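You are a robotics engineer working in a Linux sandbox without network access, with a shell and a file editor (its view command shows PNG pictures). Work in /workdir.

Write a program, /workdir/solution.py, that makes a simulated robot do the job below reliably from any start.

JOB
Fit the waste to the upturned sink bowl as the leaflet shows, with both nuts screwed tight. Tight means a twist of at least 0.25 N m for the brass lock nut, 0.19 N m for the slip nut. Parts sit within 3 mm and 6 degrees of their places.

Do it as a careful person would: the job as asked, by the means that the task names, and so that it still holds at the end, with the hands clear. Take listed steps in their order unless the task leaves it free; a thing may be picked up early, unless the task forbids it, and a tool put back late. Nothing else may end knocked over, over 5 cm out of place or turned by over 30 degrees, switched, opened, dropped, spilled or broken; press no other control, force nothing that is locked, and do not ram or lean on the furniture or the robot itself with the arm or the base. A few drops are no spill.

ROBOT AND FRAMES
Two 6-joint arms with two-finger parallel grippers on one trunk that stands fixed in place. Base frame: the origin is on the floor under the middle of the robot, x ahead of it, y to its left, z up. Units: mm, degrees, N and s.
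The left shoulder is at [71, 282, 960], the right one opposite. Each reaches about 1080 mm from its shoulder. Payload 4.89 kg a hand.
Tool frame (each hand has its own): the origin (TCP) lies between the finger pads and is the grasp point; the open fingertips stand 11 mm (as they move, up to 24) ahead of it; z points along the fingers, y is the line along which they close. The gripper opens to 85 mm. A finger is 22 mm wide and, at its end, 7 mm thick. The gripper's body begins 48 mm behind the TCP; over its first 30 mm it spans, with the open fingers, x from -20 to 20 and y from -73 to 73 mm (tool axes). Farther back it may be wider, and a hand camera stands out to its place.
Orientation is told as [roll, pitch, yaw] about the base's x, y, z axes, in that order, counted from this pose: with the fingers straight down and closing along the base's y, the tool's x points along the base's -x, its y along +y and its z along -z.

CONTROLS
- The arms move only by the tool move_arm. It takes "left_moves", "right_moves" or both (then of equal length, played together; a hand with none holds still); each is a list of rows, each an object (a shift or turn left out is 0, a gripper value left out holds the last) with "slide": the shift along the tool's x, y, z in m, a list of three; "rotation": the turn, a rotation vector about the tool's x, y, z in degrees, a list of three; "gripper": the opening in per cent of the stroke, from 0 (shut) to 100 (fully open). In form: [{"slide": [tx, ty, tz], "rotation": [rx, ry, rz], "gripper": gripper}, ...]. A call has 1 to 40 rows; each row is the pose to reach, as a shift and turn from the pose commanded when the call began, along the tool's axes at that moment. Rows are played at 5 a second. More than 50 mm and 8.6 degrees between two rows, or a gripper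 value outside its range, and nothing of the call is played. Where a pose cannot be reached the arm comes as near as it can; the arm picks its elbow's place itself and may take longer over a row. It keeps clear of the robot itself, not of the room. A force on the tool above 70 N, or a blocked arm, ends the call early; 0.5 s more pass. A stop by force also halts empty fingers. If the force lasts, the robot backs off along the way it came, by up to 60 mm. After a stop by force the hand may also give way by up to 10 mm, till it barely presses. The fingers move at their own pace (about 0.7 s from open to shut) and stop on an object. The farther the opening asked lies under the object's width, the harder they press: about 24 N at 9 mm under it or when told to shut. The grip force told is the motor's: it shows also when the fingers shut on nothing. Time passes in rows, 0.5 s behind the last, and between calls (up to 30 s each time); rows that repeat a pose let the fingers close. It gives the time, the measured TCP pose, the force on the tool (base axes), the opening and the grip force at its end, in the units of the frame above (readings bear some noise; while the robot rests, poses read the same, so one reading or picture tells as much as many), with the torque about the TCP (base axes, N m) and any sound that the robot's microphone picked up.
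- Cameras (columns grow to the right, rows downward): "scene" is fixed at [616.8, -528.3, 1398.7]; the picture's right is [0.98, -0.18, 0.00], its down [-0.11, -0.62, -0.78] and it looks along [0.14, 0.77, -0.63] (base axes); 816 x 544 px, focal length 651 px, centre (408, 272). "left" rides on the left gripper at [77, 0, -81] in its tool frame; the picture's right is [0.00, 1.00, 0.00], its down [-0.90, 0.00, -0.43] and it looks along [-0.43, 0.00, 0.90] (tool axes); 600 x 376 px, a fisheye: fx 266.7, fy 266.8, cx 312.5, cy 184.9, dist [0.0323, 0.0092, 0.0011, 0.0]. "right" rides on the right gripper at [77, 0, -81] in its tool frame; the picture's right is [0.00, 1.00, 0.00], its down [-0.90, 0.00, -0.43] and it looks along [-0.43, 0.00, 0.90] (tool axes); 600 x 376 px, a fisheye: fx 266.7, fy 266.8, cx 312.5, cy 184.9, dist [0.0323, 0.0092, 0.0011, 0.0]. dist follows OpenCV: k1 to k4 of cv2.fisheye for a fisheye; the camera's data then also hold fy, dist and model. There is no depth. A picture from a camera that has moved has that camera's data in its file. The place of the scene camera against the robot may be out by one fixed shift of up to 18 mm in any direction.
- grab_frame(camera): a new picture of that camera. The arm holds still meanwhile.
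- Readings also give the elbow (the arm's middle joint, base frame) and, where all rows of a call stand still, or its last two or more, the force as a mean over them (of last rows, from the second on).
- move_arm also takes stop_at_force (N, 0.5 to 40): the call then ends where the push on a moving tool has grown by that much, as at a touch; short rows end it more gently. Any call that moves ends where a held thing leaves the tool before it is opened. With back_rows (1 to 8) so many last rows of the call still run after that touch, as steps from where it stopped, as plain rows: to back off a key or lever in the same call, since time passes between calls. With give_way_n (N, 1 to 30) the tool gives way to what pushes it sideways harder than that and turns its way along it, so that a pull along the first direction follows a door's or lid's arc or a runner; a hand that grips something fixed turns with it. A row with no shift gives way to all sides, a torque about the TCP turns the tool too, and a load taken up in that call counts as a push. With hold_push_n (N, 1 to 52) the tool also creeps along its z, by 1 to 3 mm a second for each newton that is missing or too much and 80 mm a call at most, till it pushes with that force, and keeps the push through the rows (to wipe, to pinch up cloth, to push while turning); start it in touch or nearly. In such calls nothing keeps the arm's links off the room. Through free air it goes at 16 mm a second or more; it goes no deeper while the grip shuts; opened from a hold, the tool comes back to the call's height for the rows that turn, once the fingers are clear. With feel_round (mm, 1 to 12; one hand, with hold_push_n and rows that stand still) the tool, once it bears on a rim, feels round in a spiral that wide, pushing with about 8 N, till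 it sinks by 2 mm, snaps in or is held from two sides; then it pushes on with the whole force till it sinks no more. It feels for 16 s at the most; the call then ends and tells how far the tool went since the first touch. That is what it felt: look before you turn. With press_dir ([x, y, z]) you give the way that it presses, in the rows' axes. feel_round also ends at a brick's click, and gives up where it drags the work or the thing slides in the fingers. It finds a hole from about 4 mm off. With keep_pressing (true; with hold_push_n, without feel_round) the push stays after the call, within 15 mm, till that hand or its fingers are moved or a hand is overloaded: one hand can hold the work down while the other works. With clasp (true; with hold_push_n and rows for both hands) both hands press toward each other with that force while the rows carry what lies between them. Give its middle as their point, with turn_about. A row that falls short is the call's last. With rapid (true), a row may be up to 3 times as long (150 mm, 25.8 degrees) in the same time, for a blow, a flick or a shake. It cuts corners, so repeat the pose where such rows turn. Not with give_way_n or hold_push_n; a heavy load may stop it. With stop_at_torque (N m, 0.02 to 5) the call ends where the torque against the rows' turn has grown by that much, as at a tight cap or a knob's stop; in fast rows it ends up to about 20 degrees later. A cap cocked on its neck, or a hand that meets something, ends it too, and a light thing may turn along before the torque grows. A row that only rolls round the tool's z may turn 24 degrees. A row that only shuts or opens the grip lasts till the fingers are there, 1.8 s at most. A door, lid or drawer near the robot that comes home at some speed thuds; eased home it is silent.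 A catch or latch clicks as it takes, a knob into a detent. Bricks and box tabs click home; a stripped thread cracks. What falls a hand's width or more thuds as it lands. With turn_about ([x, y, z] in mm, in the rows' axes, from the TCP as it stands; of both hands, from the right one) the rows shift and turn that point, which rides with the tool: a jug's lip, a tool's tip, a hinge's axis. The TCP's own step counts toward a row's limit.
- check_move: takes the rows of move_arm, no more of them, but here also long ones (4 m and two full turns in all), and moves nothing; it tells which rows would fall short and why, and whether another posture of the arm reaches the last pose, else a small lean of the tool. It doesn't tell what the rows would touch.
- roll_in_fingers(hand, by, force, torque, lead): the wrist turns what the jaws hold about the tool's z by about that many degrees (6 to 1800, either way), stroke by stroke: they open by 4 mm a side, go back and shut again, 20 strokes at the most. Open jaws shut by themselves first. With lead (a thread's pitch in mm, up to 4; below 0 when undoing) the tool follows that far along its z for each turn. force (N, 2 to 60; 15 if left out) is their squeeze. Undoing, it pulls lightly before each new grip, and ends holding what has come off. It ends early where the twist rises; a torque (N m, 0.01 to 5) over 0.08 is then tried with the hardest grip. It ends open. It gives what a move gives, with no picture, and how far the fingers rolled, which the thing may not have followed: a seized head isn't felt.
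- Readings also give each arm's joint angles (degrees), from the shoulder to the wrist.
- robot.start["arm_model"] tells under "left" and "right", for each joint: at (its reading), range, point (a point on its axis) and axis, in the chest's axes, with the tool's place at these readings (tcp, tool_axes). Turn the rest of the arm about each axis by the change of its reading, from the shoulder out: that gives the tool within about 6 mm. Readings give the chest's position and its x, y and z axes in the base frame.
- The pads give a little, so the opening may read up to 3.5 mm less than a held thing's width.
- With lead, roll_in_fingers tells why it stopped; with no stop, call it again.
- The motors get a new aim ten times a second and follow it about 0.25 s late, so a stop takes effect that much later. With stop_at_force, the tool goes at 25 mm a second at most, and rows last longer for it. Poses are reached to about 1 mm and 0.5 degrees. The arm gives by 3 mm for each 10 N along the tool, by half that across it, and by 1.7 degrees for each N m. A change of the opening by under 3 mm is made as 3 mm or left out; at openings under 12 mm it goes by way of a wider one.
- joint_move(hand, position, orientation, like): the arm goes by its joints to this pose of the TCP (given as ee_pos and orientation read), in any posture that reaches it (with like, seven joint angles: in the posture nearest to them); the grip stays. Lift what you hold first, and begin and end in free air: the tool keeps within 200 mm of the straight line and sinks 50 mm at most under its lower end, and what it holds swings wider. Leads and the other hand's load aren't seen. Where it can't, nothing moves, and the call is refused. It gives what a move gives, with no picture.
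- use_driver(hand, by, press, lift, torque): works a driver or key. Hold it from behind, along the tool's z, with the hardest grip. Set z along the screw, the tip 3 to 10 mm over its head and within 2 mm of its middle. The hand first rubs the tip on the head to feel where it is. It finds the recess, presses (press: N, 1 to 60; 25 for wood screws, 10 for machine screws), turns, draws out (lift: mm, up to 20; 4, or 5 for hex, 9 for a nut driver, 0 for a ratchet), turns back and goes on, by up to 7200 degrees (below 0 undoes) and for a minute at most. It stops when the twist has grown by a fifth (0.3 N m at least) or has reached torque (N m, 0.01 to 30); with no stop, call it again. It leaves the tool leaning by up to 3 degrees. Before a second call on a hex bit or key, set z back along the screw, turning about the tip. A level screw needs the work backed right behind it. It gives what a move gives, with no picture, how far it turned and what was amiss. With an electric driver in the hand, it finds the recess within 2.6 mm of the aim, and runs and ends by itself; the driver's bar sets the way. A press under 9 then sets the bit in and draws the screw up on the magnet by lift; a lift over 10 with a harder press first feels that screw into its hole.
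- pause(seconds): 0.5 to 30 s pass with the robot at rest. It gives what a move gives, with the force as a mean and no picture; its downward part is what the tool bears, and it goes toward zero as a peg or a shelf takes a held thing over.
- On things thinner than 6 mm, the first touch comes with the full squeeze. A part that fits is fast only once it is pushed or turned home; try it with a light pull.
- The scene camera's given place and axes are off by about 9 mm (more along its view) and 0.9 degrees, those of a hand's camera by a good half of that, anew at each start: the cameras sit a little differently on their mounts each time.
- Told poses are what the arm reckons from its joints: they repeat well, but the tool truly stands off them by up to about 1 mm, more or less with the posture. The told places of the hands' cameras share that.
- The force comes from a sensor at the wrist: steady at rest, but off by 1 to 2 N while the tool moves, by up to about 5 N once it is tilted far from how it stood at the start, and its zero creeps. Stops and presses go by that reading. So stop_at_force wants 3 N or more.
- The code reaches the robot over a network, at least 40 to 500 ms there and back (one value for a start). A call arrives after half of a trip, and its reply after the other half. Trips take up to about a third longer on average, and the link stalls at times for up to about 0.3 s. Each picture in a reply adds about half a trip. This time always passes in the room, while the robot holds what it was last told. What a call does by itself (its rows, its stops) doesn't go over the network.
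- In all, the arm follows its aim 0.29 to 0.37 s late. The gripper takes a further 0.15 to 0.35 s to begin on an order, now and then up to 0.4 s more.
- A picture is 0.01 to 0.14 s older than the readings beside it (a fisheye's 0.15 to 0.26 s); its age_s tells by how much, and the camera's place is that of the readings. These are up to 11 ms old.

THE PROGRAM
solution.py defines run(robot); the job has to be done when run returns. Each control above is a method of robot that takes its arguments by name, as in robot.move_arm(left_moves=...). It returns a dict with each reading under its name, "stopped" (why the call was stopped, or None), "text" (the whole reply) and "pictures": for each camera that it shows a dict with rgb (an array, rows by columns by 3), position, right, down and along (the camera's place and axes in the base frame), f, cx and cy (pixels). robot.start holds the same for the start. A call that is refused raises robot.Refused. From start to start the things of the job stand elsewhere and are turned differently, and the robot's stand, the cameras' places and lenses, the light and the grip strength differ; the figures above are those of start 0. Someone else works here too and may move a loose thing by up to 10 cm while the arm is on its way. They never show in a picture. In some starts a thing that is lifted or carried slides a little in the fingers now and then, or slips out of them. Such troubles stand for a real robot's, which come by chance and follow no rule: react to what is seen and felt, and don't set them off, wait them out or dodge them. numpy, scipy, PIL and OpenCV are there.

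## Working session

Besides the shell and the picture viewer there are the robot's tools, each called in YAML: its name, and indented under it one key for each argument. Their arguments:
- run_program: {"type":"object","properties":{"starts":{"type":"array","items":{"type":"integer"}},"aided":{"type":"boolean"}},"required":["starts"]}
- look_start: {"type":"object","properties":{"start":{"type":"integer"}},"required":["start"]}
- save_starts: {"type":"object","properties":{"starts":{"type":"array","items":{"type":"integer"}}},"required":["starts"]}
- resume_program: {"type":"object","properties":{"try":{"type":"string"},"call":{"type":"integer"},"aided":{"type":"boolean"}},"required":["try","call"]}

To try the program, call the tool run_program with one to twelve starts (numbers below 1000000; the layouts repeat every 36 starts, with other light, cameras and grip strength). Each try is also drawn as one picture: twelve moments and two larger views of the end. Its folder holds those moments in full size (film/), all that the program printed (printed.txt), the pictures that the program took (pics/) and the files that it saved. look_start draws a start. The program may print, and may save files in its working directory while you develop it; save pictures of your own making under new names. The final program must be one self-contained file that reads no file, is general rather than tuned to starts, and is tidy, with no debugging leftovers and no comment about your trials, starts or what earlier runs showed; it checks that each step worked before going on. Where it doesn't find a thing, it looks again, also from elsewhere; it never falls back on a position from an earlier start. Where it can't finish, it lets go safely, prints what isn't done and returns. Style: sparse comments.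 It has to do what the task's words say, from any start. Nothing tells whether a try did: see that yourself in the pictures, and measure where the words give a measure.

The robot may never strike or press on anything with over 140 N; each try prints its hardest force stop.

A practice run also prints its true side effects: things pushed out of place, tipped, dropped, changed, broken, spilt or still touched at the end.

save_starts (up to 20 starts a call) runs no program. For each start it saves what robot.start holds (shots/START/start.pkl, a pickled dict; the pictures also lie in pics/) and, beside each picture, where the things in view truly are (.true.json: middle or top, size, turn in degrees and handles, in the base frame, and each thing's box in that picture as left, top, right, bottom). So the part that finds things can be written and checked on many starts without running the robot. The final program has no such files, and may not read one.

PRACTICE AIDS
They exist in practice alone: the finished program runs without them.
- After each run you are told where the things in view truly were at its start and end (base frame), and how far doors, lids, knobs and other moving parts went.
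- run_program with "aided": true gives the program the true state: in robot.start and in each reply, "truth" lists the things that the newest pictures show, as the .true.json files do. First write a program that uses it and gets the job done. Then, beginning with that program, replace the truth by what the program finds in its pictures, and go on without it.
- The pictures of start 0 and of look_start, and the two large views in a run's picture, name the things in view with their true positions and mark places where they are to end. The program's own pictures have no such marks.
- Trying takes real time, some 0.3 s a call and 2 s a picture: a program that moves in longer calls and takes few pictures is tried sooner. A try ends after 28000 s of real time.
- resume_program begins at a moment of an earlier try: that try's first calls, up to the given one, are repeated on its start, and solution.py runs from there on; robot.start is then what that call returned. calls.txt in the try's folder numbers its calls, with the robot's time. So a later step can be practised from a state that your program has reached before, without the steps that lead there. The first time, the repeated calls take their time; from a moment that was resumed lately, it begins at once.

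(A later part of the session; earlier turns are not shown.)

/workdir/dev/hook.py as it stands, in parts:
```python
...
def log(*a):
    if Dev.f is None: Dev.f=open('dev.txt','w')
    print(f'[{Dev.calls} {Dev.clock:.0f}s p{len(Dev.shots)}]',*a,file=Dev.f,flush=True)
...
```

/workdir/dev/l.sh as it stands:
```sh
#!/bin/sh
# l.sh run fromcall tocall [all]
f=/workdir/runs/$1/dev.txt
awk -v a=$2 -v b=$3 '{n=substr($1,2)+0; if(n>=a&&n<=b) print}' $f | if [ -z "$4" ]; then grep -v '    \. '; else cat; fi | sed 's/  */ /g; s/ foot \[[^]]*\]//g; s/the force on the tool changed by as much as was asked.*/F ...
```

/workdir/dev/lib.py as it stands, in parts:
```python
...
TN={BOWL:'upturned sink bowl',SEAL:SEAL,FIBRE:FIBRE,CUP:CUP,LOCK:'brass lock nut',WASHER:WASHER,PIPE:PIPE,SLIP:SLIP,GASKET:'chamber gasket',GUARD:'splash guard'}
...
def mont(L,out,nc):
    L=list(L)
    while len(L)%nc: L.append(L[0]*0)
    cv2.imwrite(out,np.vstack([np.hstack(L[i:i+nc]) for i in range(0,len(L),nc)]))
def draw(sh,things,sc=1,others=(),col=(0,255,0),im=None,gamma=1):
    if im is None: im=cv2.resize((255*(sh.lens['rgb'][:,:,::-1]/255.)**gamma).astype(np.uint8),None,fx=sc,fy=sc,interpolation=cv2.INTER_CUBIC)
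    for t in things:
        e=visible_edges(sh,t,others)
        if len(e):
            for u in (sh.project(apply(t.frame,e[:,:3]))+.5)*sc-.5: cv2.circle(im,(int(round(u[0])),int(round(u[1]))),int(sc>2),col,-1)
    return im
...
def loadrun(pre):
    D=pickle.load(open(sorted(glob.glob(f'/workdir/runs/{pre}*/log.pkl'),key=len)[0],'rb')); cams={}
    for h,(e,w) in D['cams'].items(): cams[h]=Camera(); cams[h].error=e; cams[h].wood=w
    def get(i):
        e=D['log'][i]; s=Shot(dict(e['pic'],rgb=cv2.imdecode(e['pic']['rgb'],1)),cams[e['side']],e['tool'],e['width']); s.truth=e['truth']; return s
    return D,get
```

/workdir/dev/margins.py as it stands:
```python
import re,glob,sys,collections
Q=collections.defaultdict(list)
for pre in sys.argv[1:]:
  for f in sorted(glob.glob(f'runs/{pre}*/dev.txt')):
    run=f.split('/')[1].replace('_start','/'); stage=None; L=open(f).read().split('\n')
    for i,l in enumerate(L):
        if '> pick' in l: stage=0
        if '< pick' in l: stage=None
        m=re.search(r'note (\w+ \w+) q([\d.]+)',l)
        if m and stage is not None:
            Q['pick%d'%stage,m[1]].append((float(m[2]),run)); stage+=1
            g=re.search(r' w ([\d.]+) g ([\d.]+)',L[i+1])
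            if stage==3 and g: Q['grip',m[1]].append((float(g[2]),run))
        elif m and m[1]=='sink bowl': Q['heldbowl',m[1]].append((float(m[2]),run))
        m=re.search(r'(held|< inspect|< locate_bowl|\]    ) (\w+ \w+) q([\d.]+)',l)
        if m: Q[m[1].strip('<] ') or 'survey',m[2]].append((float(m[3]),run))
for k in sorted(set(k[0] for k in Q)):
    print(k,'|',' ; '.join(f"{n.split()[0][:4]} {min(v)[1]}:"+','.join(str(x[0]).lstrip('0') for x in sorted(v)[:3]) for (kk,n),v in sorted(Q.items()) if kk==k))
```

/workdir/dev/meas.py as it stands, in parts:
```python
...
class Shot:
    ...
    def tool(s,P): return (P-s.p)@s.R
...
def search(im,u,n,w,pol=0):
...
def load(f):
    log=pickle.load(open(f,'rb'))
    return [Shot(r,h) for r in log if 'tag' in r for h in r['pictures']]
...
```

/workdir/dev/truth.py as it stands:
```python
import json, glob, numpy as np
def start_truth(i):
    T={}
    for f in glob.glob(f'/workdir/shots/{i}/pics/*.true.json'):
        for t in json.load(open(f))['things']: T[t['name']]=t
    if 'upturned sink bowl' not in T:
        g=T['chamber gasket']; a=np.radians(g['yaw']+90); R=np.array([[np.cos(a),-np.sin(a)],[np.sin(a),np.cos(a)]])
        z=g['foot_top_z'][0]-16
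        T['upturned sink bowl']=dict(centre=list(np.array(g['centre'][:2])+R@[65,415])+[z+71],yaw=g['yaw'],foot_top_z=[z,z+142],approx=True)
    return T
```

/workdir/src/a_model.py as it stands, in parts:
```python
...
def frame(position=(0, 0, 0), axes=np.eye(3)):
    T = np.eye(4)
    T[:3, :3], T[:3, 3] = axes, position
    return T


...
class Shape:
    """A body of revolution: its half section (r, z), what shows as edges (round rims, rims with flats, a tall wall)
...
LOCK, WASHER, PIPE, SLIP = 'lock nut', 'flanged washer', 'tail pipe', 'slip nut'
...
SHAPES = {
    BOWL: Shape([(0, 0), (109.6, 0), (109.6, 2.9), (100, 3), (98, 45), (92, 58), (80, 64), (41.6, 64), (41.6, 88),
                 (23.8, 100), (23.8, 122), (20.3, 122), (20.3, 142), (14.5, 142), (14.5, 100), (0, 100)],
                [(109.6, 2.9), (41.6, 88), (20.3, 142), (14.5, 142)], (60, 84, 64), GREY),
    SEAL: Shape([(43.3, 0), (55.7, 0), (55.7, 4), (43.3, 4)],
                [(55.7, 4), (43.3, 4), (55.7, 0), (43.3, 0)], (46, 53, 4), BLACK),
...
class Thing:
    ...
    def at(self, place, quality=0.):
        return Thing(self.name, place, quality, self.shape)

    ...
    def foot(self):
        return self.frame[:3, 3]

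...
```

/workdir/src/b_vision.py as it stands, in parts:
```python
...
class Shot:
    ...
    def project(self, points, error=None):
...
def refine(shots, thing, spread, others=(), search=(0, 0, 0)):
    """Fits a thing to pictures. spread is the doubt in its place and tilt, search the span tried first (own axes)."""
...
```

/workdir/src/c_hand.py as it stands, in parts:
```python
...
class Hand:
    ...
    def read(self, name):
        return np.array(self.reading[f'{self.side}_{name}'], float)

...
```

run_program:
  starts: [11,33,41,43,44,45,46,48]
  aided: true

```text
start 11: the program ran to its end; ended at 1113 s after 507 calls; force stops 0; side effects: none; picture: runs/023_start11/film.png
truly, at the start (base frame, mm): rubber seal middle [621.0, 314.0, 759.0], turned -77.0 degrees; fibre ring middle [762.0, 347.0, 758.0], turned -77.0 degrees; pressure cup middle [840.0, -105.0, 762.0], turned -82.0 degrees; flanged washer middle [971.0, -142.0, 750.0], turned -86.0 degrees; tail pipe middle [593.0, 37.0, 773.0], turned -21.0 degrees; brass lock nut middle [687.0, -96.0, 746.0], turned 60.0 degrees; slip nut middle [742.0, -197.0, 749.0], turned -48.0 degrees; chamber gasket middle [756.0, -315.0, 759.0], turned -81.0 degrees; ring board middle [692.0, 330.0, 749.0], turned -77.0 degrees; upturned sink bowl middle [753.0, 105.0, 812.0], turned -81.0 degrees; gasket board middle [830.0, -303.0, 749.0], turned -81.0 degrees
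truly, at the end (base frame, mm): rubber seal middle [757.0, 102.0, 807.0], turned -111.0 degrees; fibre ring middle [757.0, 103.0, 810.0], turned -109.0 degrees; pressure cup middle [756.0, 103.0, 832.0], turned -67.0 degrees; tail pipe middle [756.0, 102.0, 918.0], turned 11.0 degrees; brass lock nut middle [756.0, 102.0, 858.0], turned 35.0 degrees; slip nut middle [756.0, 102.0, 883.0], turned -33.0 degrees
Trying again: the part slipped out of the fingers.
Trying again: the flanged washer does not go on.

start 33: the program ran to its end; ended at 821 s after 324 calls; force stops 0; side effects: none; picture: runs/023_start33/film.png
truly, at the start (base frame, mm): rubber seal middle [782.0, 314.0, 753.0], turned -69.0 degrees; fibre ring middle [917.0, 365.0, 752.0], turned -69.0 degrees; pressure cup middle [994.0, -106.0, 756.0], turned -92.0 degrees; flanged washer middle [875.0, -84.0, 744.0], turned -63.0 degrees; tail pipe middle [856.0, -165.0, 767.0], turned 107.0 degrees; brass lock nut middle [795.0, -65.0, 740.0], turned -75.0 degrees; slip nut middle [781.0, -171.0, 743.0], turned 96.0 degrees; chamber gasket middle [875.0, -295.0, 753.0], turned -83.0 degrees; ring board middle [850.0, 339.0, 743.0], turned -69.0 degrees; upturned sink bowl middle [888.0, 125.0, 806.0], turned -83.0 degrees; gasket board middle [949.0, -285.0, 743.0], turned -83.0 degrees; knurled hub nut middle [844.0, -535.0, 746.0], turned -83.0 degrees
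truly, at the end (base frame, mm): rubber seal middle [890.0, 127.0, 801.0], turned -104.0 degrees; fibre ring middle [888.0, 127.0, 804.0], turned -100.0 degrees; pressure cup middle [889.0, 126.0, 826.0], turned -81.0 degrees; tail pipe middle [888.0, 127.0, 912.0], turned 127.0 degrees; brass lock nut middle [889.0, 127.0, 853.0], turned -66.0 degrees; slip nut middle [889.0, 127.0, 877.0], turned 135.0 degrees

start 41: the program ran to its end; ended at 824 s after 327 calls; force stops 0; side effects: none; picture: runs/023_start41/film.png
truly, at the start (base frame, mm): rubber seal middle [755.0, 215.0, 757.0], turned -104.0 degrees; fibre ring middle [895.0, 181.0, 756.0], turned -104.0 degrees; pressure cup middle [861.0, -231.0, 760.0], turned -97.0 degrees; flanged washer middle [616.0, -107.0, 748.0], turned -46.0 degrees; tail pipe middle [828.0, -325.0, 771.0], turned -16.0 degrees; brass lock nut middle [648.0, -237.0, 744.0], turned 97.0 degrees; slip nut middle [752.0, -229.0, 747.0], turned -8.0 degrees; chamber gasket middle [698.0, -412.0, 757.0], turned -97.0 degrees; gasket board middle [772.0, -421.0, 747.0], turned -97.0 degrees; knurled hub nut middle [610.0, -638.0, 750.0], turned -97.0 degrees; splash guard middle [852.0, -431.0, 766.0], turned -97.0 degrees; steel turntable middle [706.0, -650.0, 748.0], turned -97.0 degrees; grind ring middle [831.0, -574.0, 756.0], turned -97.0 degrees; ring board middle [825.0, 198.0, 747.0], turned -104.0 degrees; upturned sink bowl middle [813.0, -8.0, 810.0], turned -97.0 degrees
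truly, at the end (base frame, mm): rubber seal middle [820.0, -6.0, 805.0], turned -114.0 degrees; fibre ring middle [819.0, -7.0, 807.0], turned -114.0 degrees; pressure cup middle [820.0, -7.0, 830.0], turned -81.0 degrees; flanged washer middle [820.0, -7.0, 882.0], turned -49.0 degrees; tail pipe middle [820.0, -7.0, 916.0], turned -2.0 degrees; brass lock nut middle [819.0, -7.0, 856.0], turned 87.0 degrees; slip nut middle [819.0, -7.0, 880.0], turned 5.0 degrees

start 43: the program ran to its end; ended at 811 s after 310 calls; force stops 0; side effects: none; picture: runs/023_start43/film.png
truly, at the start (base frame, mm): rubber seal middle [785.0, 111.0, 751.0], turned -88.0 degrees; fibre ring middle [929.0, 117.0, 750.0], turned -88.0 degrees; pressure cup middle [946.0, -304.0, 755.0], turned -92.0 degrees; flanged washer middle [730.0, -14.0, 742.0], turned 69.0 degrees; tail pipe middle [825.0, -271.0, 766.0], turned 172.0 degrees; brass lock nut middle [739.0, -239.0, 738.0], turned -84.0 degrees; slip nut middle [816.0, -354.0, 742.0], turned 121.0 degrees; chamber gasket middle [799.0, -498.0, 751.0], turned -92.0 degrees; gasket board middle [874.0, -501.0, 741.0], turned -92.0 degrees; ring board middle [857.0, 114.0, 741.0], turned -88.0 degrees; splash guard middle [954.0, -504.0, 760.0], turned -92.0 degrees; upturned sink bowl middle [879.0, -86.0, 804.0], turned -92.0 degrees; knurled hub nut middle [731.0, -731.0, 744.0], turned -92.0 degrees
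truly, at the end (base frame, mm): rubber seal middle [881.0, -85.0, 799.0], turned -86.0 degrees; fibre ring middle [881.0, -85.0, 802.0], turned -93.0 degrees; pressure cup middle [880.0, -85.0, 825.0], turned -90.0 degrees; flanged washer middle [880.0, -85.0, 876.0], turned 64.0 degrees; tail pipe middle [880.0, -85.0, 910.0], turned -170.0 degrees; brass lock nut middle [880.0, -85.0, 851.0], turned -86.0 degrees; slip nut middle [880.0, -85.0, 875.0], turned 122.0 degrees

start 44: the program ran to its end; ended at 929 s after 397 calls; force stops 0; side effects: none; picture: runs/023_start44/film.png
truly, at the start (base frame, mm): rubber seal middle [750.0, 242.0, 757.0], turned -91.0 degrees; fibre ring middle [894.0, 238.0, 756.0], turned -91.0 degrees; pressure cup middle [914.0, -196.0, 761.0], turned -82.0 degrees; flanged washer middle [961.0, -306.0, 748.0], turned -5.0 degrees; tail pipe middle [674.0, -49.0, 772.0], turned -53.0 degrees; brass lock nut middle [769.0, -177.0, 744.0], turned -83.0 degrees; slip nut middle [680.0, -177.0, 748.0], turned 2.0 degrees; chamber gasket middle [780.0, -404.0, 757.0], turned -88.0 degrees; gasket board middle [855.0, -402.0, 747.0], turned -88.0 degrees; splash guard middle [935.0, -399.0, 766.0], turned -88.0 degrees; ring board middle [822.0, 240.0, 747.0], turned -91.0 degrees; knurled hub nut middle [727.0, -641.0, 750.0], turned -88.0 degrees; grind ring middle [936.0, -544.0, 756.0], turned -88.0 degrees; steel turntable middle [824.0, -638.0, 749.0], turned -88.0 degrees; upturned sink bowl middle [832.0, 13.0, 810.0], turned -88.0 degrees
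truly, at the end (base frame, mm): rubber seal middle [833.0, 13.0, 805.0], turned -109.0 degrees; fibre ring middle [833.0, 14.0, 808.0], turned -110.0 degrees; pressure cup middle [833.0, 13.0, 830.0], turned -63.0 degrees; tail pipe middle [832.0, 13.0, 916.0], turned -60.0 degrees; brass lock nut middle [832.0, 13.0, 857.0], turned -87.0 degrees; slip nut middle [832.0, 13.0, 881.0], turned 28.0 degrees
Trying again: the flanged washer does not go on.

start 45: the program ran to its end; ended at 1066 s after 446 calls; force stops 0; side effects: none; picture: runs/023_start45/film.png
truly, at the start (base frame, mm): rubber seal middle [664.0, 312.0, 763.0], turned -95.0 degrees; fibre ring middle [808.0, 299.0, 762.0], turned -95.0 degrees; pressure cup middle [838.0, -95.0, 766.0], turned -83.0 degrees; flanged washer middle [960.0, -173.0, 754.0], turned 68.0 degrees; tail pipe middle [784.0, -197.0, 777.0], turned -15.0 degrees; brass lock nut middle [707.0, -84.0, 750.0], turned -69.0 degrees; slip nut middle [707.0, -186.0, 753.0], turned -3.0 degrees; chamber gasket middle [752.0, -326.0, 763.0], turned -85.0 degrees; ring board middle [736.0, 305.0, 753.0], turned -95.0 degrees; gasket board middle [827.0, -319.0, 753.0], turned -85.0 degrees; upturned sink bowl middle [778.0, 93.0, 816.0], turned -85.0 degrees; splash guard middle [907.0, -312.0, 772.0], turned -85.0 degrees; knurled hub nut middle [715.0, -566.0, 756.0], turned -85.0 degrees; grind ring middle [917.0, -456.0, 762.0], turned -85.0 degrees; steel turntable middle [811.0, -557.0, 754.0], turned -85.0 degrees
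truly, at the end (base frame, mm): rubber seal middle [780.0, 92.0, 811.0], turned -106.0 degrees; fibre ring middle [779.0, 92.0, 813.0], turned -125.0 degrees; pressure cup middle [780.0, 93.0, 836.0], turned -66.0 degrees; tail pipe middle [779.0, 92.0, 922.0], turned 12.0 degrees; brass lock nut middle [779.0, 92.0, 862.0], turned -83.0 degrees; slip nut middle [779.0, 92.0, 886.0], turned 6.0 degrees
Trying again: the rubber seal does not sit right in the fingers.
Trying again: the part slipped out of the fingers.

start 46: the program ran to its end; ended at 795 s after 317 calls; force stops 0; side effects: none; picture: runs/023_start46/film.png
truly, at the start (base frame, mm): rubber seal middle [773.0, 18.0, 760.0], turned -99.0 degrees; fibre ring middle [915.0, -5.0, 759.0], turned -99.0 degrees; pressure cup middle [844.0, -462.0, 763.0], turned -104.0 degrees; flanged washer middle [860.0, -360.0, 751.0], turned -39.0 degrees; tail pipe middle [745.0, -378.0, 774.0], turned 150.0 degrees; brass lock nut middle [662.0, -354.0, 747.0], turned -103.0 degrees; slip nut middle [644.0, -432.0, 750.0], turned -130.0 degrees; chamber gasket middle [679.0, -579.0, 760.0], turned -101.0 degrees; ring board middle [844.0, 7.0, 750.0], turned -99.0 degrees; gasket board middle [753.0, -593.0, 750.0], turned -101.0 degrees; upturned sink bowl middle [819.0, -183.0, 813.0], turned -101.0 degrees; splash guard middle [831.0, -608.0, 769.0], turned -101.0 degrees
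truly, at the end (base frame, mm): rubber seal middle [820.0, -183.0, 808.0], turned -84.0 degrees; fibre ring middle [820.0, -183.0, 811.0], turned -85.0 degrees; pressure cup middle [819.0, -183.0, 833.0], turned -86.0 degrees; flanged washer middle [820.0, -183.0, 885.0], turned -22.0 degrees; tail pipe middle [820.0, -183.0, 919.0], turned 165.0 degrees; brass lock nut middle [820.0, -183.0, 860.0], turned -24.0 degrees; slip nut middle [820.0, -183.0, 884.0], turned -84.0 degrees

start 48: the program ran to its end; ended at 923 s after 477 calls; force stops 0; side effects: none; picture: runs/023_start48/film.png
truly, at the start (base frame, mm): rubber seal middle [754.0, 30.0, 763.0], turned -98.0 degrees; fibre ring middle [896.0, 9.0, 762.0], turned -98.0 degrees; pressure cup middle [834.0, -456.0, 767.0], turned 2.0 degrees; flanged washer middle [660.0, -172.0, 755.0], turned -148.0 degrees; tail pipe middle [734.0, -461.0, 778.0], turned -101.0 degrees; brass lock nut middle [726.0, -360.0, 750.0], turned 98.0 degrees; slip nut middle [636.0, -443.0, 754.0], turned 170.0 degrees; chamber gasket middle [669.0, -599.0, 763.0], turned -101.0 degrees; upturned sink bowl middle [810.0, -203.0, 816.0], turned -101.0 degrees; ring board middle [825.0, 19.0, 753.0], turned -98.0 degrees; gasket board middle [743.0, -612.0, 753.0], turned -101.0 degrees
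truly, at the end (base frame, mm): rubber seal middle [811.0, -203.0, 811.0], turned -84.0 degrees; fibre ring middle [810.0, -203.0, 814.0], turned -64.0 degrees; pressure cup middle [812.0, -202.0, 837.0], turned 15.0 degrees; flanged washer middle [673.0, -171.0, 755.0], turned -152.0 degrees; tail pipe middle [734.0, -461.0, 778.0], turned -101.0 degrees; brass lock nut middle [811.0, -202.0, 863.0], turned 75.0 degrees; slip nut middle [636.0, -443.0, 754.0], turned 170.0 degrees
Trying again: the flanged washer does not go on.
Trying again: the flanged washer does not go on.
Trying again: the flanged washer does not go on.
Trying again: the flanged washer does not go on.
Stopped because the flanged washer does not go on. Not fitted: flanged washer, tail pipe, slip nut.
```

```bash
cd /workdir && python dev/sum.py 023; python dev/margins.py 022 023
```

```text
11 worst 1.4mm fibre tilt 0 flipped  [35, 181, 40, 59, 198, 353, 41, 206] slip3 miss3 press3 held22 find4 tight2 [0.41, 0.33]  1237 cpu 66 MB 328
33 worst 1.1mm press tilt 0 flipped  [35, 218, 39, 59, 201, 38, 46, 185] press2 held7 tight2 [0.55, 0.37]  954 cpu 48 MB 286
41 worst 1.4mm rubbe tilt 0 flipped  [37, 184, 64, 46, 193, 61, 45, 194] press1 held11 tight2 [0.49, 0.56]  992 cpu 45 MB 282
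43 worst 1.0mm rubbe tilt 0 flipped  [39, 185, 66, 48, 185, 47, 44, 197] press1 held8 tight2 [0.6, 0.6]  961 cpu 45 MB 282
44 worst 1.4mm fibre tilt 0 flipped  [37, 144, 41, 61, 200, 197, 60, 189] press1 held22 tight2 [0.41, 0.36]  1124 cpu 49 MB 283
45 worst 1.5mm press tilt 0 flipped  [36, 264, 76, 62, 258, 116, 44, 210] slip1 miss3 press1 held11 find4 tight2 [0.51, 0.36]  1191 cpu 83 MB 333
46 worst 1.1mm press tilt 0 flipped  [38, 174, 63, 77, 176, 37, 42, 188] miss1 press3 held7 find1 tight2 [0.61, 0.35]  961 cpu 54 MB 312
48 worst 326.2mm slip  tilt 0 flipped  [37, 177, 38, 45, 213, 413] miss1 press1 held44 find1 tight1 [0.54]  974 cpu 58 MB 316
grip | fibr 023/11:13.5,14.4,16.5 ; flan 023/11:.1,.1,.5 ; lock 023/48:18.6,18.8,21.1 ; pres 022/21:18.3,18.9,21.5 ; rubb 023/11:13.9,17.5,17.6 ; slip 022/2:18.4,21.8,22.9 ; tail 022/2:19.0,21.2,22.4
held | fibr 022/21:.72,.76,.76 ; flan 023/43:.72,.74,.75 ; lock 022/21:.84,.88,.88 ; pres 023/45:.75,.76,.76 ; rubb 023/48:.76,.81,.84 ; slip 022/21:.72,.73,.75 ; tail 022/2:.68,.71,.77
heldbowl | sink 022/21:.69,.7,.71
inspect | fibr 023/46:.85,.89,.9 ; flan 023/33:.81,.83,.84 ; lock 022/21:.78,.86,.86 ; pres 022/21:.72,.75,.75 ; rubb 023/11:.71,.72,.74 ; slip 022/21:.59,.64,.67 ; tail 022/2:.68,.72,.73
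locate_bowl | sink 022/21:.53,.55,.57
pick0 | fibr 023/45:.21,.93,.93 ; flan 023/48:.82,.85,.85 ; lock 023/11:.87,.92,.93 ; pres 022/21:.84,.86,.88 ; rubb 023/45:.51,.87,.87 ; slip 023/33:.88,.89,.89 ; tail 022/2:.73,.74,.76
pick1 | fibr 022/21:.84,.86,.91 ; flan 023/11:.78,.78,.78 ; lock 023/48:.0,.05,.92 ; pres 023/46:.02,.8,.84 ; rubb 023/45:.38,.8,.81 ; slip 022/21:.83,.88,.89 ; tail 022/2:.82,.86,.86
pick2 | fibr 022/21:.8,.83,.86 ; flan 023/11:.77,.77,.78 ; lock 022/2:.91,.91,.91 ; pres 023/48:.8,.82,.83 ; rubb 022/21:.81,.82,.82 ; slip 022/21:.81,.84,.87 ; tail 022/2:.83,.85,.86
survey | fibr 023/44:.88,.88,.89 ; flan 023/48:.78,.81,.83 ; gree 023/48:.81,.83,.91 ; lock 023/46:.84,.85,.88 ; pres 022/2:.85,.85,.88 ; rubb 022/21:.82,.83,.85 ; slip 022/2:.71,.87,.89 ; spla 022/2:.64,.68,.7 ; tail 023/48:.72,.73,.74
```

```bash
cd /workdir && cat > dev/wash.py <<'E'
import sys,re,glob,pickle,numpy as np
name=sys.argv[1]
for pre in sys.argv[2:]:
  for d in sorted(glob.glob(f'runs/{pre}*')):
    txt=open(d+'/dev.txt').read(); D=pickle.load(open(d+'/log.pkl','rb'))
    for blk in re.findall(r"> place \['%s'\].*?(?:< inspect|SETBACK|< locate)"%name,txt,re.S)[:2]:
        m=re.search(r'p(\d+)\]     held .*tilt ([\d.]+) \| err (\[.*?\]).*tilt (\d+)',blk)
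        if not m: continue
        T=D['log'][int(m[1])-1]['truth']; off=np.array(T[name]['centre'])-T['upturned sink bowl']['centre']
        print(d[5:],'true off',off[:2].round(1),'tilt',m[2],m[4],'pitch',re.search(r'\] \[[-\d.]+, ([-\d.]+), [-\d.]+\] F',blk)[1],'felt',[round(float(x),1) for x in re.findall(r'note ([\d.]+)\n',blk)])
E
python dev/wash.py 'flanged washer' 019 022 023; n=$(grep -m1 "> place \['flanged" runs/023_start48/dev.txt | sed 's/^.\([0-9]*\).*/\1/'); W=170 dev/l.sh 023_start48 $((n+1)) $((n+14)) all | grep -v "note [a-z]"
```

```text
019_start0 true off [1. 1.] tilt 0.2 0 pitch 0.1 felt [142.3, 135.9]
019_start13 true off [2. 0.] tilt 0.4 0 pitch 0.2 felt [142.5, 142.1, 143.0, 142.8, 135.9]
019_start21 true off [2. 1.] tilt 0.4 1 pitch -3.6 felt [141.3, 141.0, 141.8, 142.5, 140.9]
022_start2 true off [ 0. -2.] tilt 0.2 0 pitch -0.3 felt [141.9, 135.5]
022_start21 true off [0. 0.] tilt 0.1 0 pitch -2.7 felt [140.9]
023_start11 true off [1. 2.] tilt 0.3 0 pitch -17.8 felt [142.1, 141.9, 141.2, 142.5, 141.0, 142.4, 142.3, 141.6]
023_start11 true off [2. 1.] tilt 0.2 1 pitch -17.8 felt [142.7, 142.5, 142.2, 143.7, 141.1, 143.2, 143.2, 135.7]
023_start33 true off [ 1. -1.] tilt 0.2 0 pitch -11.6 felt [141.0]
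023_start41 true off [ 1. -1.] tilt 0.1 0 pitch 0.1 felt [142.2, 142.0, 142.6, 142.8, 135.6]
023_start43 true off [1. 0.] tilt 0.1 0 pitch 0.2 felt [141.1, 135.4]
023_start44 true off [ 2. -1.] tilt 0.7 0 pitch 0.1 felt [144.9, 144.7, 145.1, 145.1, 143.8, 145.8, 145.9, 143.9]
023_start44 true off [2. 1.] tilt 0.1 0 pitch 0.3 felt [141.5, 141.5, 141.4, 142.8, 141.5, 141.6, 142.2, 135.2]
023_start45 true off [2. 0.] tilt 0.2 0 pitch -6.1 felt [142.0, 141.9, 142.0, 143.0, 135.7]
023_start46 true off [ 1. -1.] tilt 0.4 0 pitch 0.7 felt [135.4]
023_start48 true off [ 1. -1.] tilt 0.0 0 pitch 0.1 felt [141.9, 141.2, 145.3, 145.3, 144.3, 145.3, 145.1, 144.7]
023_start48 true off [ 0. -1.] tilt 0.5 1 pitch -0.9 felt [143.6, 144.3, 144.7, 144.8, 143.1, 144.7, 144.4, 144.8]
[214 531s p48] . r 21 [812.4, -202.3, 943.1] [0.0, 0.1, 15.9] F [0.01, 0.33, -0.25] T [-0.07, -0.04, -0.01] w 28.1 g 18.1 
[215 531s p49] held flanged washer q0.78 tilt 0.0 | err [-0.4 0. 0.1] true z 907 tilt 0 yaw -153 in tool [ 0.66 0.12 36.44]
[216 533s p49] . r 4 [812.5, -202.4, 927.5] [0.0, 0.1, 15.9] F [0.21, 0.26, 0.06] T [-0.06, -0.02, 0.0] w 28.1 g 18.4 
[217 535s p49] . r 10 {'stop_at_force': 3.5} [812.5, -202.6, 923.0] [0.0, 0.1, 15.9] F [-0.1, 0.3, 0.4] T [-0.05, 0.01, 0.01] w 28.1 g 18.9 stopped in row 6 (right hand):
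[217 535s p49] note 141.948800373219
[218 536s p49] . r 4 [812.4, -202.5, 935.4] [0.0, 0.1, 15.9] F [0.3, 0.35, -0.45] T [-0.07, 0.03, 0.0] w 28.1 g 17.8 
[219 536s p50] held flanged washer q0.77 tilt 0.0 | err [-0.1 0.3 0.1] true z 899 tilt 0 yaw -153 in tool [ 0.57 0.13 36.42]
[220 538s p50] . r 3 [812.5, -202.6, 927.3] [0.0, 0.1, 15.9] F [0.36, 0.2, 0.02] T [0.0, -0.01, 0.01] w 28.1 g 18.3 
[221 540s p50] . r 10 {'stop_at_force': 3.5} [811.6, -202.6, 922.2] [0.0, 0.2, 15.9] F [-0.3, 0.3, 0.6] T [-0.03, 0.08, 0.02] w 28.1 g 18.3 stopped in row 6 (right hand):
[221 540s p50] note 141.17625706713102
[222 541s p50] . r 4 [811.6, -202.5, 935.0] [0.0, 0.1, 15.9] F [0.32, 0.37, -0.42] T [-0.07, 0.03, 0.0] w 28.1 g 18.2 
[223 541s p51] held flanged washer q0.81 tilt 0.3 | err [-2.5 -0.3 2.5] true z 898 tilt 1 yaw -153 in tool [ 2.13 0.11 33.88]
[224 543s p51] . r 3 [814.1, -202.8, 924.5] [0.0, 0.1, 15.9] F [0.19, 0.24, 0.15] T [-0.03, 0.01, 0.0] w 28.1 g 18.5 
[225 544s p51] . r 10 {'stop_at_force': 3.5} [814.1, -202.6, 923.8] [0.0, 0.1, 15.9] F [0.1, 0.3, 1.5] T [-0.06, 0.03, 0.01] w 28.1 g 18.7 stopped in row 4 (right hand): 
[225 544s p51] note 145.31420623341137
[226 546s p51] . r 4 [814.1, -202.8, 932.3] [0.0, 0.1, 15.9] F [0.28, 0.21, -0.64] T [-0.06, 0.02, -0.02] w 28.1 g 18.5 
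[227 546s p52] held flanged washer q0.82 tilt 0.3 | err [-2.2 -0.6 2.6] true z 896 tilt 1 yaw -153 in tool [ 2.12 0.1 33.88]
```

```bash
cd /workdir && for n in 'lock nut' 'tail pipe' 'slip nut' 'pressure cup'; do sed -i "s/T\[name\]/T[name.replace('lock','brass lock')]/" dev/wash.py; python dev/wash.py "$n" 019 022 023 | python -c "
import sys,re,numpy as np
L=sys.stdin.read().strip().split('\n'); o=np.array([np.array(re.search(r'off \[(.*?)\]',l)[1].split(),float) for l in L]); print('$n',o.mean(0).round(2),o.std(0).round(2),[l.split('felt ')[1] for l in L])"; done
python - <<'E'
import re,glob,numpy as np,collections
E=collections.defaultdict(list)
for f in glob.glob('/workdir/runs/019*/dev.txt')+glob.glob('/workdir/runs/02[23]*/dev.txt'):
    stage=None; last=None
    for l in open(f):
        if '> pick' in l: stage=0
        if '< pick' in l: stage=None; first=True
        m=re.search(r'(note|held|< inspect|< locate_bowl) (\w+ \w+) q([\d.]+).*?err \[(.*?)\]',l)
        if not m: continue
        e=np.array(m[4].split(),float); k=m[1]
        if k=='note':
            if stage is None: continue
            k='pick%d'%stage; stage+=1
        if k=='held':
            if not first: continue
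            first=False
        if abs(e).max()<4: E[m[2],k].append(e)
for n in sorted(set(k[0] for k in E)): print(n,*[f'| {k[1][-7:]} {np.mean(v,0).round(1)}' for k,v in sorted(E.items()) if k[0]==n])
E
```

```text
lock nut [0.08 0.31] [0.73 0.46] ['[119.9]', '[119.8]', '[119.9]', '[120.2]', '[119.2]', '[120.6]', '[119.5]', '[120.5]', '[120.1]', '[120.3]', '[119.9]', '[120.3]', '[119.8]']
tail pipe [ 1.   -0.17] [0.91 0.69] ['[145.2]', '[144.3]', '[143.2]', '[144.1]', '[143.6]', '[144.9]', '[144.4]', '[145.4]', '[144.6]', '[144.9]', '[144.8]', '[143.5]']
slip nut [ 1.08 -0.33] [0.86 0.94] ['[143.1]', '[143.0]', '[142.7]', '[142.8]', '[142.8]', '[142.8]', '[142.8]', '[142.8]', '[143.3]', '[142.9]', '[142.6]', '[143.6]']
pressure cup [ 0.15 -0.08] [0.66 0.47] ['[71.4]', '[70.9]', '[70.7]', '[71.5]', '[70.8]', '[73.0]', '[70.1]', '[72.1]', '[70.7]', '[72.3]', '[71.1]', '[72.3]', '[72.7]']
fibre ring | inspect [-0.  -0.1  0.1] | held [ 0.   0.  -0.1] | pick0 [ 0.4  0.2 -0.2] | pick1 [ 0.3  0.2 -0.2] | pick2 [ 0.3  0.2 -0.2]
flanged washer | inspect [ 0.1 -0.2  0.3] | held [-1.  -0.3  1.4] | pick0 [-0.3 -0.1  0.4] | pick1 [-0.5 -0.2  0.6] | pick2 [-0.7 -0.2  0.7]
lock nut | inspect [ 0.  -0.1  0.4] | held [-0.1 -0.3  0.5] | pick0 [ 0.2 -0.2  0.6] | pick1 [-0.  -0.1  0.5] | pick2 [-0.1 -0.   0.5]
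pressure cup | inspect [0.2 0.  0.4] | held [-0.1 -0.1  0.4] | pick0 [0.2 0.1 0.6] | pick1 [0.2 0.1 0.4] | pick2 [0.2 0.1 0.4]
rubber seal | inspect [ 0.4 -0.  -0.3] | held [ 0.1 -0.1 -0.3] | pick0 [-0.3 -0.2  0. ] | pick1 [-0.2 -0.2  0. ] | pick2 [-0.2 -0.1 -0.1]
sink bowl | te_bowl [ 0.4 -0.2  0. ]
slip nut | inspect [ 0.  -0.1  0.5] | held [-0.2 -0.1  0.7] | pick0 [ 0.2 -0.1  0.4] | pick1 [ 0.1 -0.1  0.5] | pick2 [-0.   0.   0.6]
tail pipe | inspect [ 0.1 -0.   0.2] | held [-0.2 -0.1  0.6] | pick0 [-0.2 -0.   0.8] | pick1 [-0.3 -0.   1. ] | pick2 [-0.4 -0.   0.7]
```

```bash
cd /workdir && cat > dev/t16.py <<'E'
exec(open('/workdir/dev/lib.py').read())
import re
name=WASHER
cases=[]
for f in sorted(glob.glob('runs/019*/dev.txt')+glob.glob('runs/02[23]*/dev.txt')+glob.glob('runs/01[67]*/dev.txt')):
    run=f.split('/')[1]; txt=open(f).read()
    m=re.search(r"p(\d+)\] < pick True\n[^\n]*> place \['%s'\].*?p(\d+)\]     held"%name,txt,re.S)
    if not m or int(m[2])!=int(m[1])+1: continue
    D,get=loadrun(run); p=int(m[1]); cases.append((run,[get(i) for i in range(p-3,p+1)],D['bowl'][2,3]))
print(len(cases))
S=SHAPES[name]
def true(s): return Thing(name,frame(np.array(s.truth[TN[name]]['centre'])-[0,0,9.1]))
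if __name__=='__main__':
  L=[]
  for run,shots,lev in cases[-6::2]:
    for s in shots[1:]:
        t=refine([s],true(s),(3,3,.01,0,0)); sc=4; im=draw(s,[t],sc,gamma=.6); c=(s.project(t.middle)+.5)*sc
        L.append(cv2.getRectSubPix(im,(460,400),tuple(map(float,c)))[::-1,::-1])
  mont(L,'v/a.jpg',3)
E
python dev/t16.py
```

```text
13
```

View /workdir/v/a.jpg

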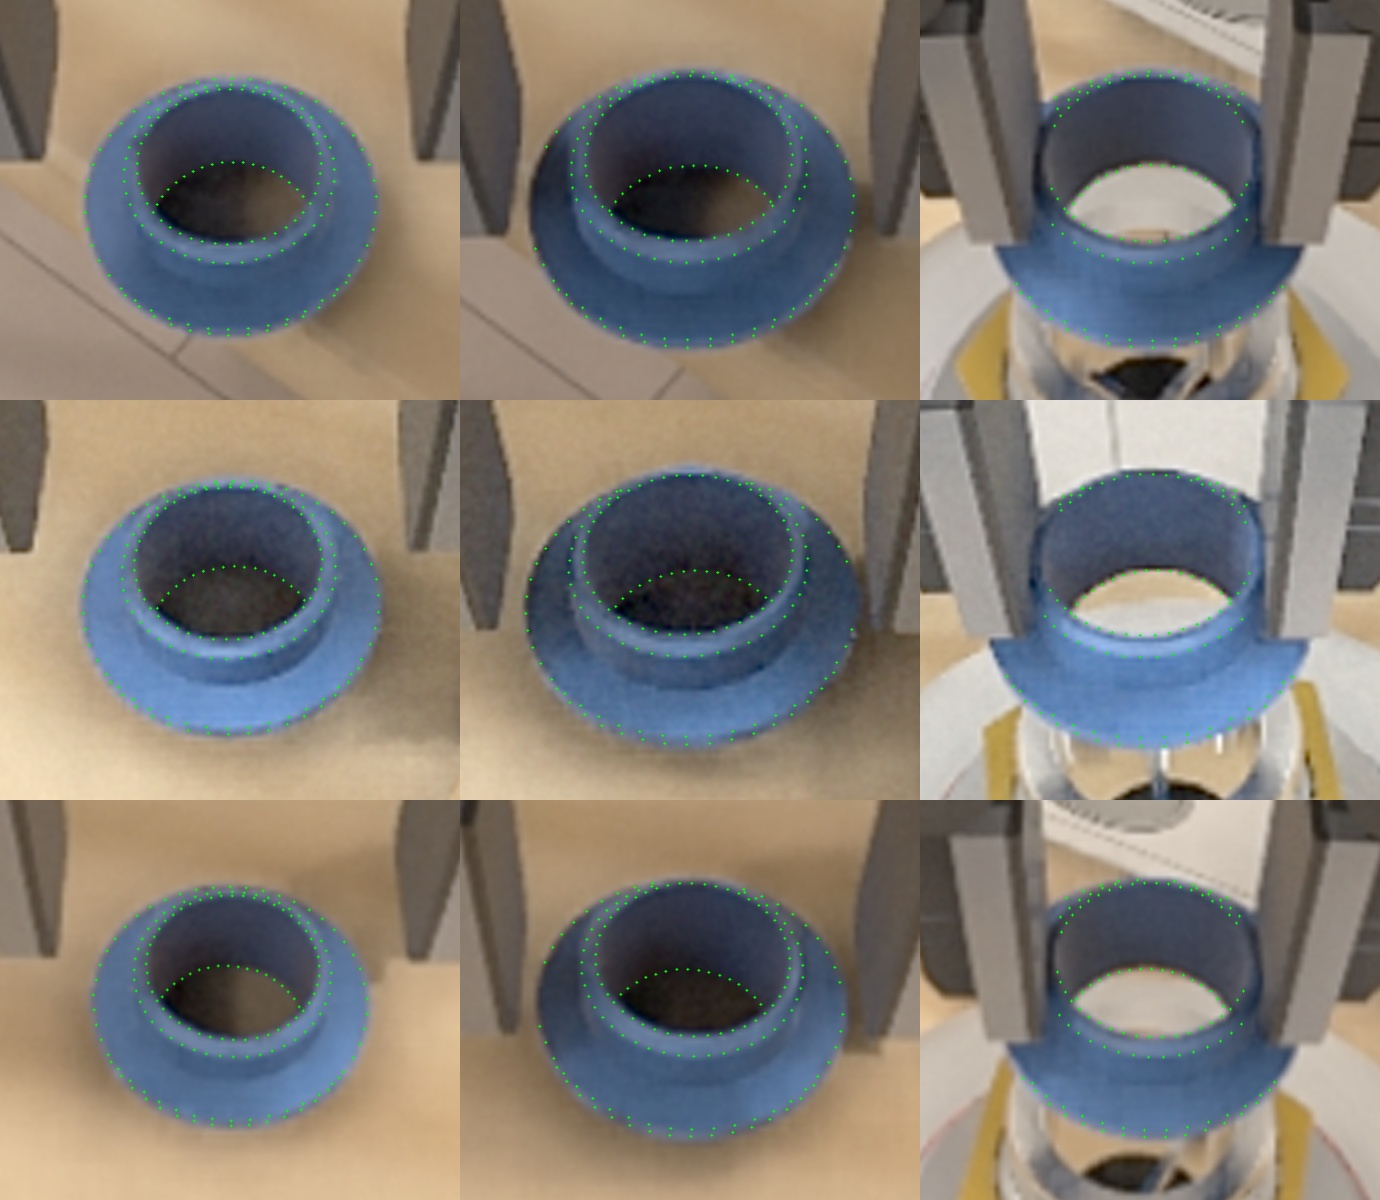

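```bash
cd /workdir && cat > dev/t17.py <<'E'
__name__='x'
exec(open('/workdir/dev/t16.py').read())
def ev(label,shape,joint):
    E=[];Q=[]
    for run,shots,lev in cases:
        t=Thing(name,frame([*true(shots[0]).foot[:2],lev]),shape=shape)
        for k in range(3): t=refine(shots[:k+1] if joint else [shots[k]],t,(3,3,.7,0,0),(),(3,3,0))
        R=shots[2].tool[:3,:3]; e=(t.foot-true(shots[2]).foot)@R
        held=inv(shots[2].tool)@t.frame; held[1,3]=0; s=shots[3]; ex=t.at(s.tool@held)
        a=refine([s],ex,(1,.3,.1,.1,.1)); b=refine([s],ex,(3,.5,3,2,6),search=(8,0,8)); R=s.tool[:3,:3]
        E.append([e[0],e[2],t.foot[2]-lev,*((a.foot-true(s).foot)@R)[::2],*((b.foot-true(s).foot)@R)[::2],((a.foot-ex.foot)@R)[0]]); Q.append([t.quality,a.quality,b.quality-a.quality])
    print(label,'mean',np.mean(E,0),'sd',np.std(E,0),'q',np.min(Q,0)[:2],np.max(Q,0)[2].round(2))
print('pick x z z-lev | seen x z | slid x z | seen-exp')
ev('now  ',S,0); ev('joint',S,1)
ev('single',Shape(S.section,[(20.3,9.2),(11.9,18.6),(13.7,17.1),(11.9,.2)],S.band,S.hue),1)
ev('single2',Shape(S.section,[(20.1,8.8),(11.9,18.3),(11.9,.2)],S.band,S.hue),1)
ev('single3',Shape(S.section,[(20.1,8.8),(11.9,18.0),(14,17.5),(11.9,.2)],S.band,S.hue),1)
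E
python dev/t17.py
```

```text
13
pick x z z-lev | seen x z | slid x z | seen-exp
now   mean [ 0.72 -0.83  1.08  0.78 -1.03  1.3  -1.81  0.11] sd [0.57 0.65 0.66 0.42 0.49 0.58 0.54 0.06] q [0.78 0.74] 0.11
joint mean [ 0.52 -0.61  0.89  0.65 -0.82  1.23 -1.7   0.17] sd [0.49 0.51 0.68 0.35 0.42 0.54 0.62 0.13] q [0.83 0.73] 0.09
single mean [-0.08  0.25  0.05  0.04  0.05  0.62 -0.93  0.15] sd [0.58 0.61 0.78 0.45 0.54 0.8  0.96 0.15] q [0.83 0.75] 0.06
single2 mean [-0.13  0.06  0.25  0.05 -0.15  0.76 -1.16  0.22] sd [0.62 0.69 0.7  0.53 0.51 0.51 0.74 0.19] q [0.85 0.72] 0.07
single3 mean [-0.08  0.07  0.25  0.05 -0.11  0.36 -0.53  0.17] sd [0.56 0.68 0.6  0.53 0.49 0.65 0.9  0.19] q [0.8  0.75] 0.01
```

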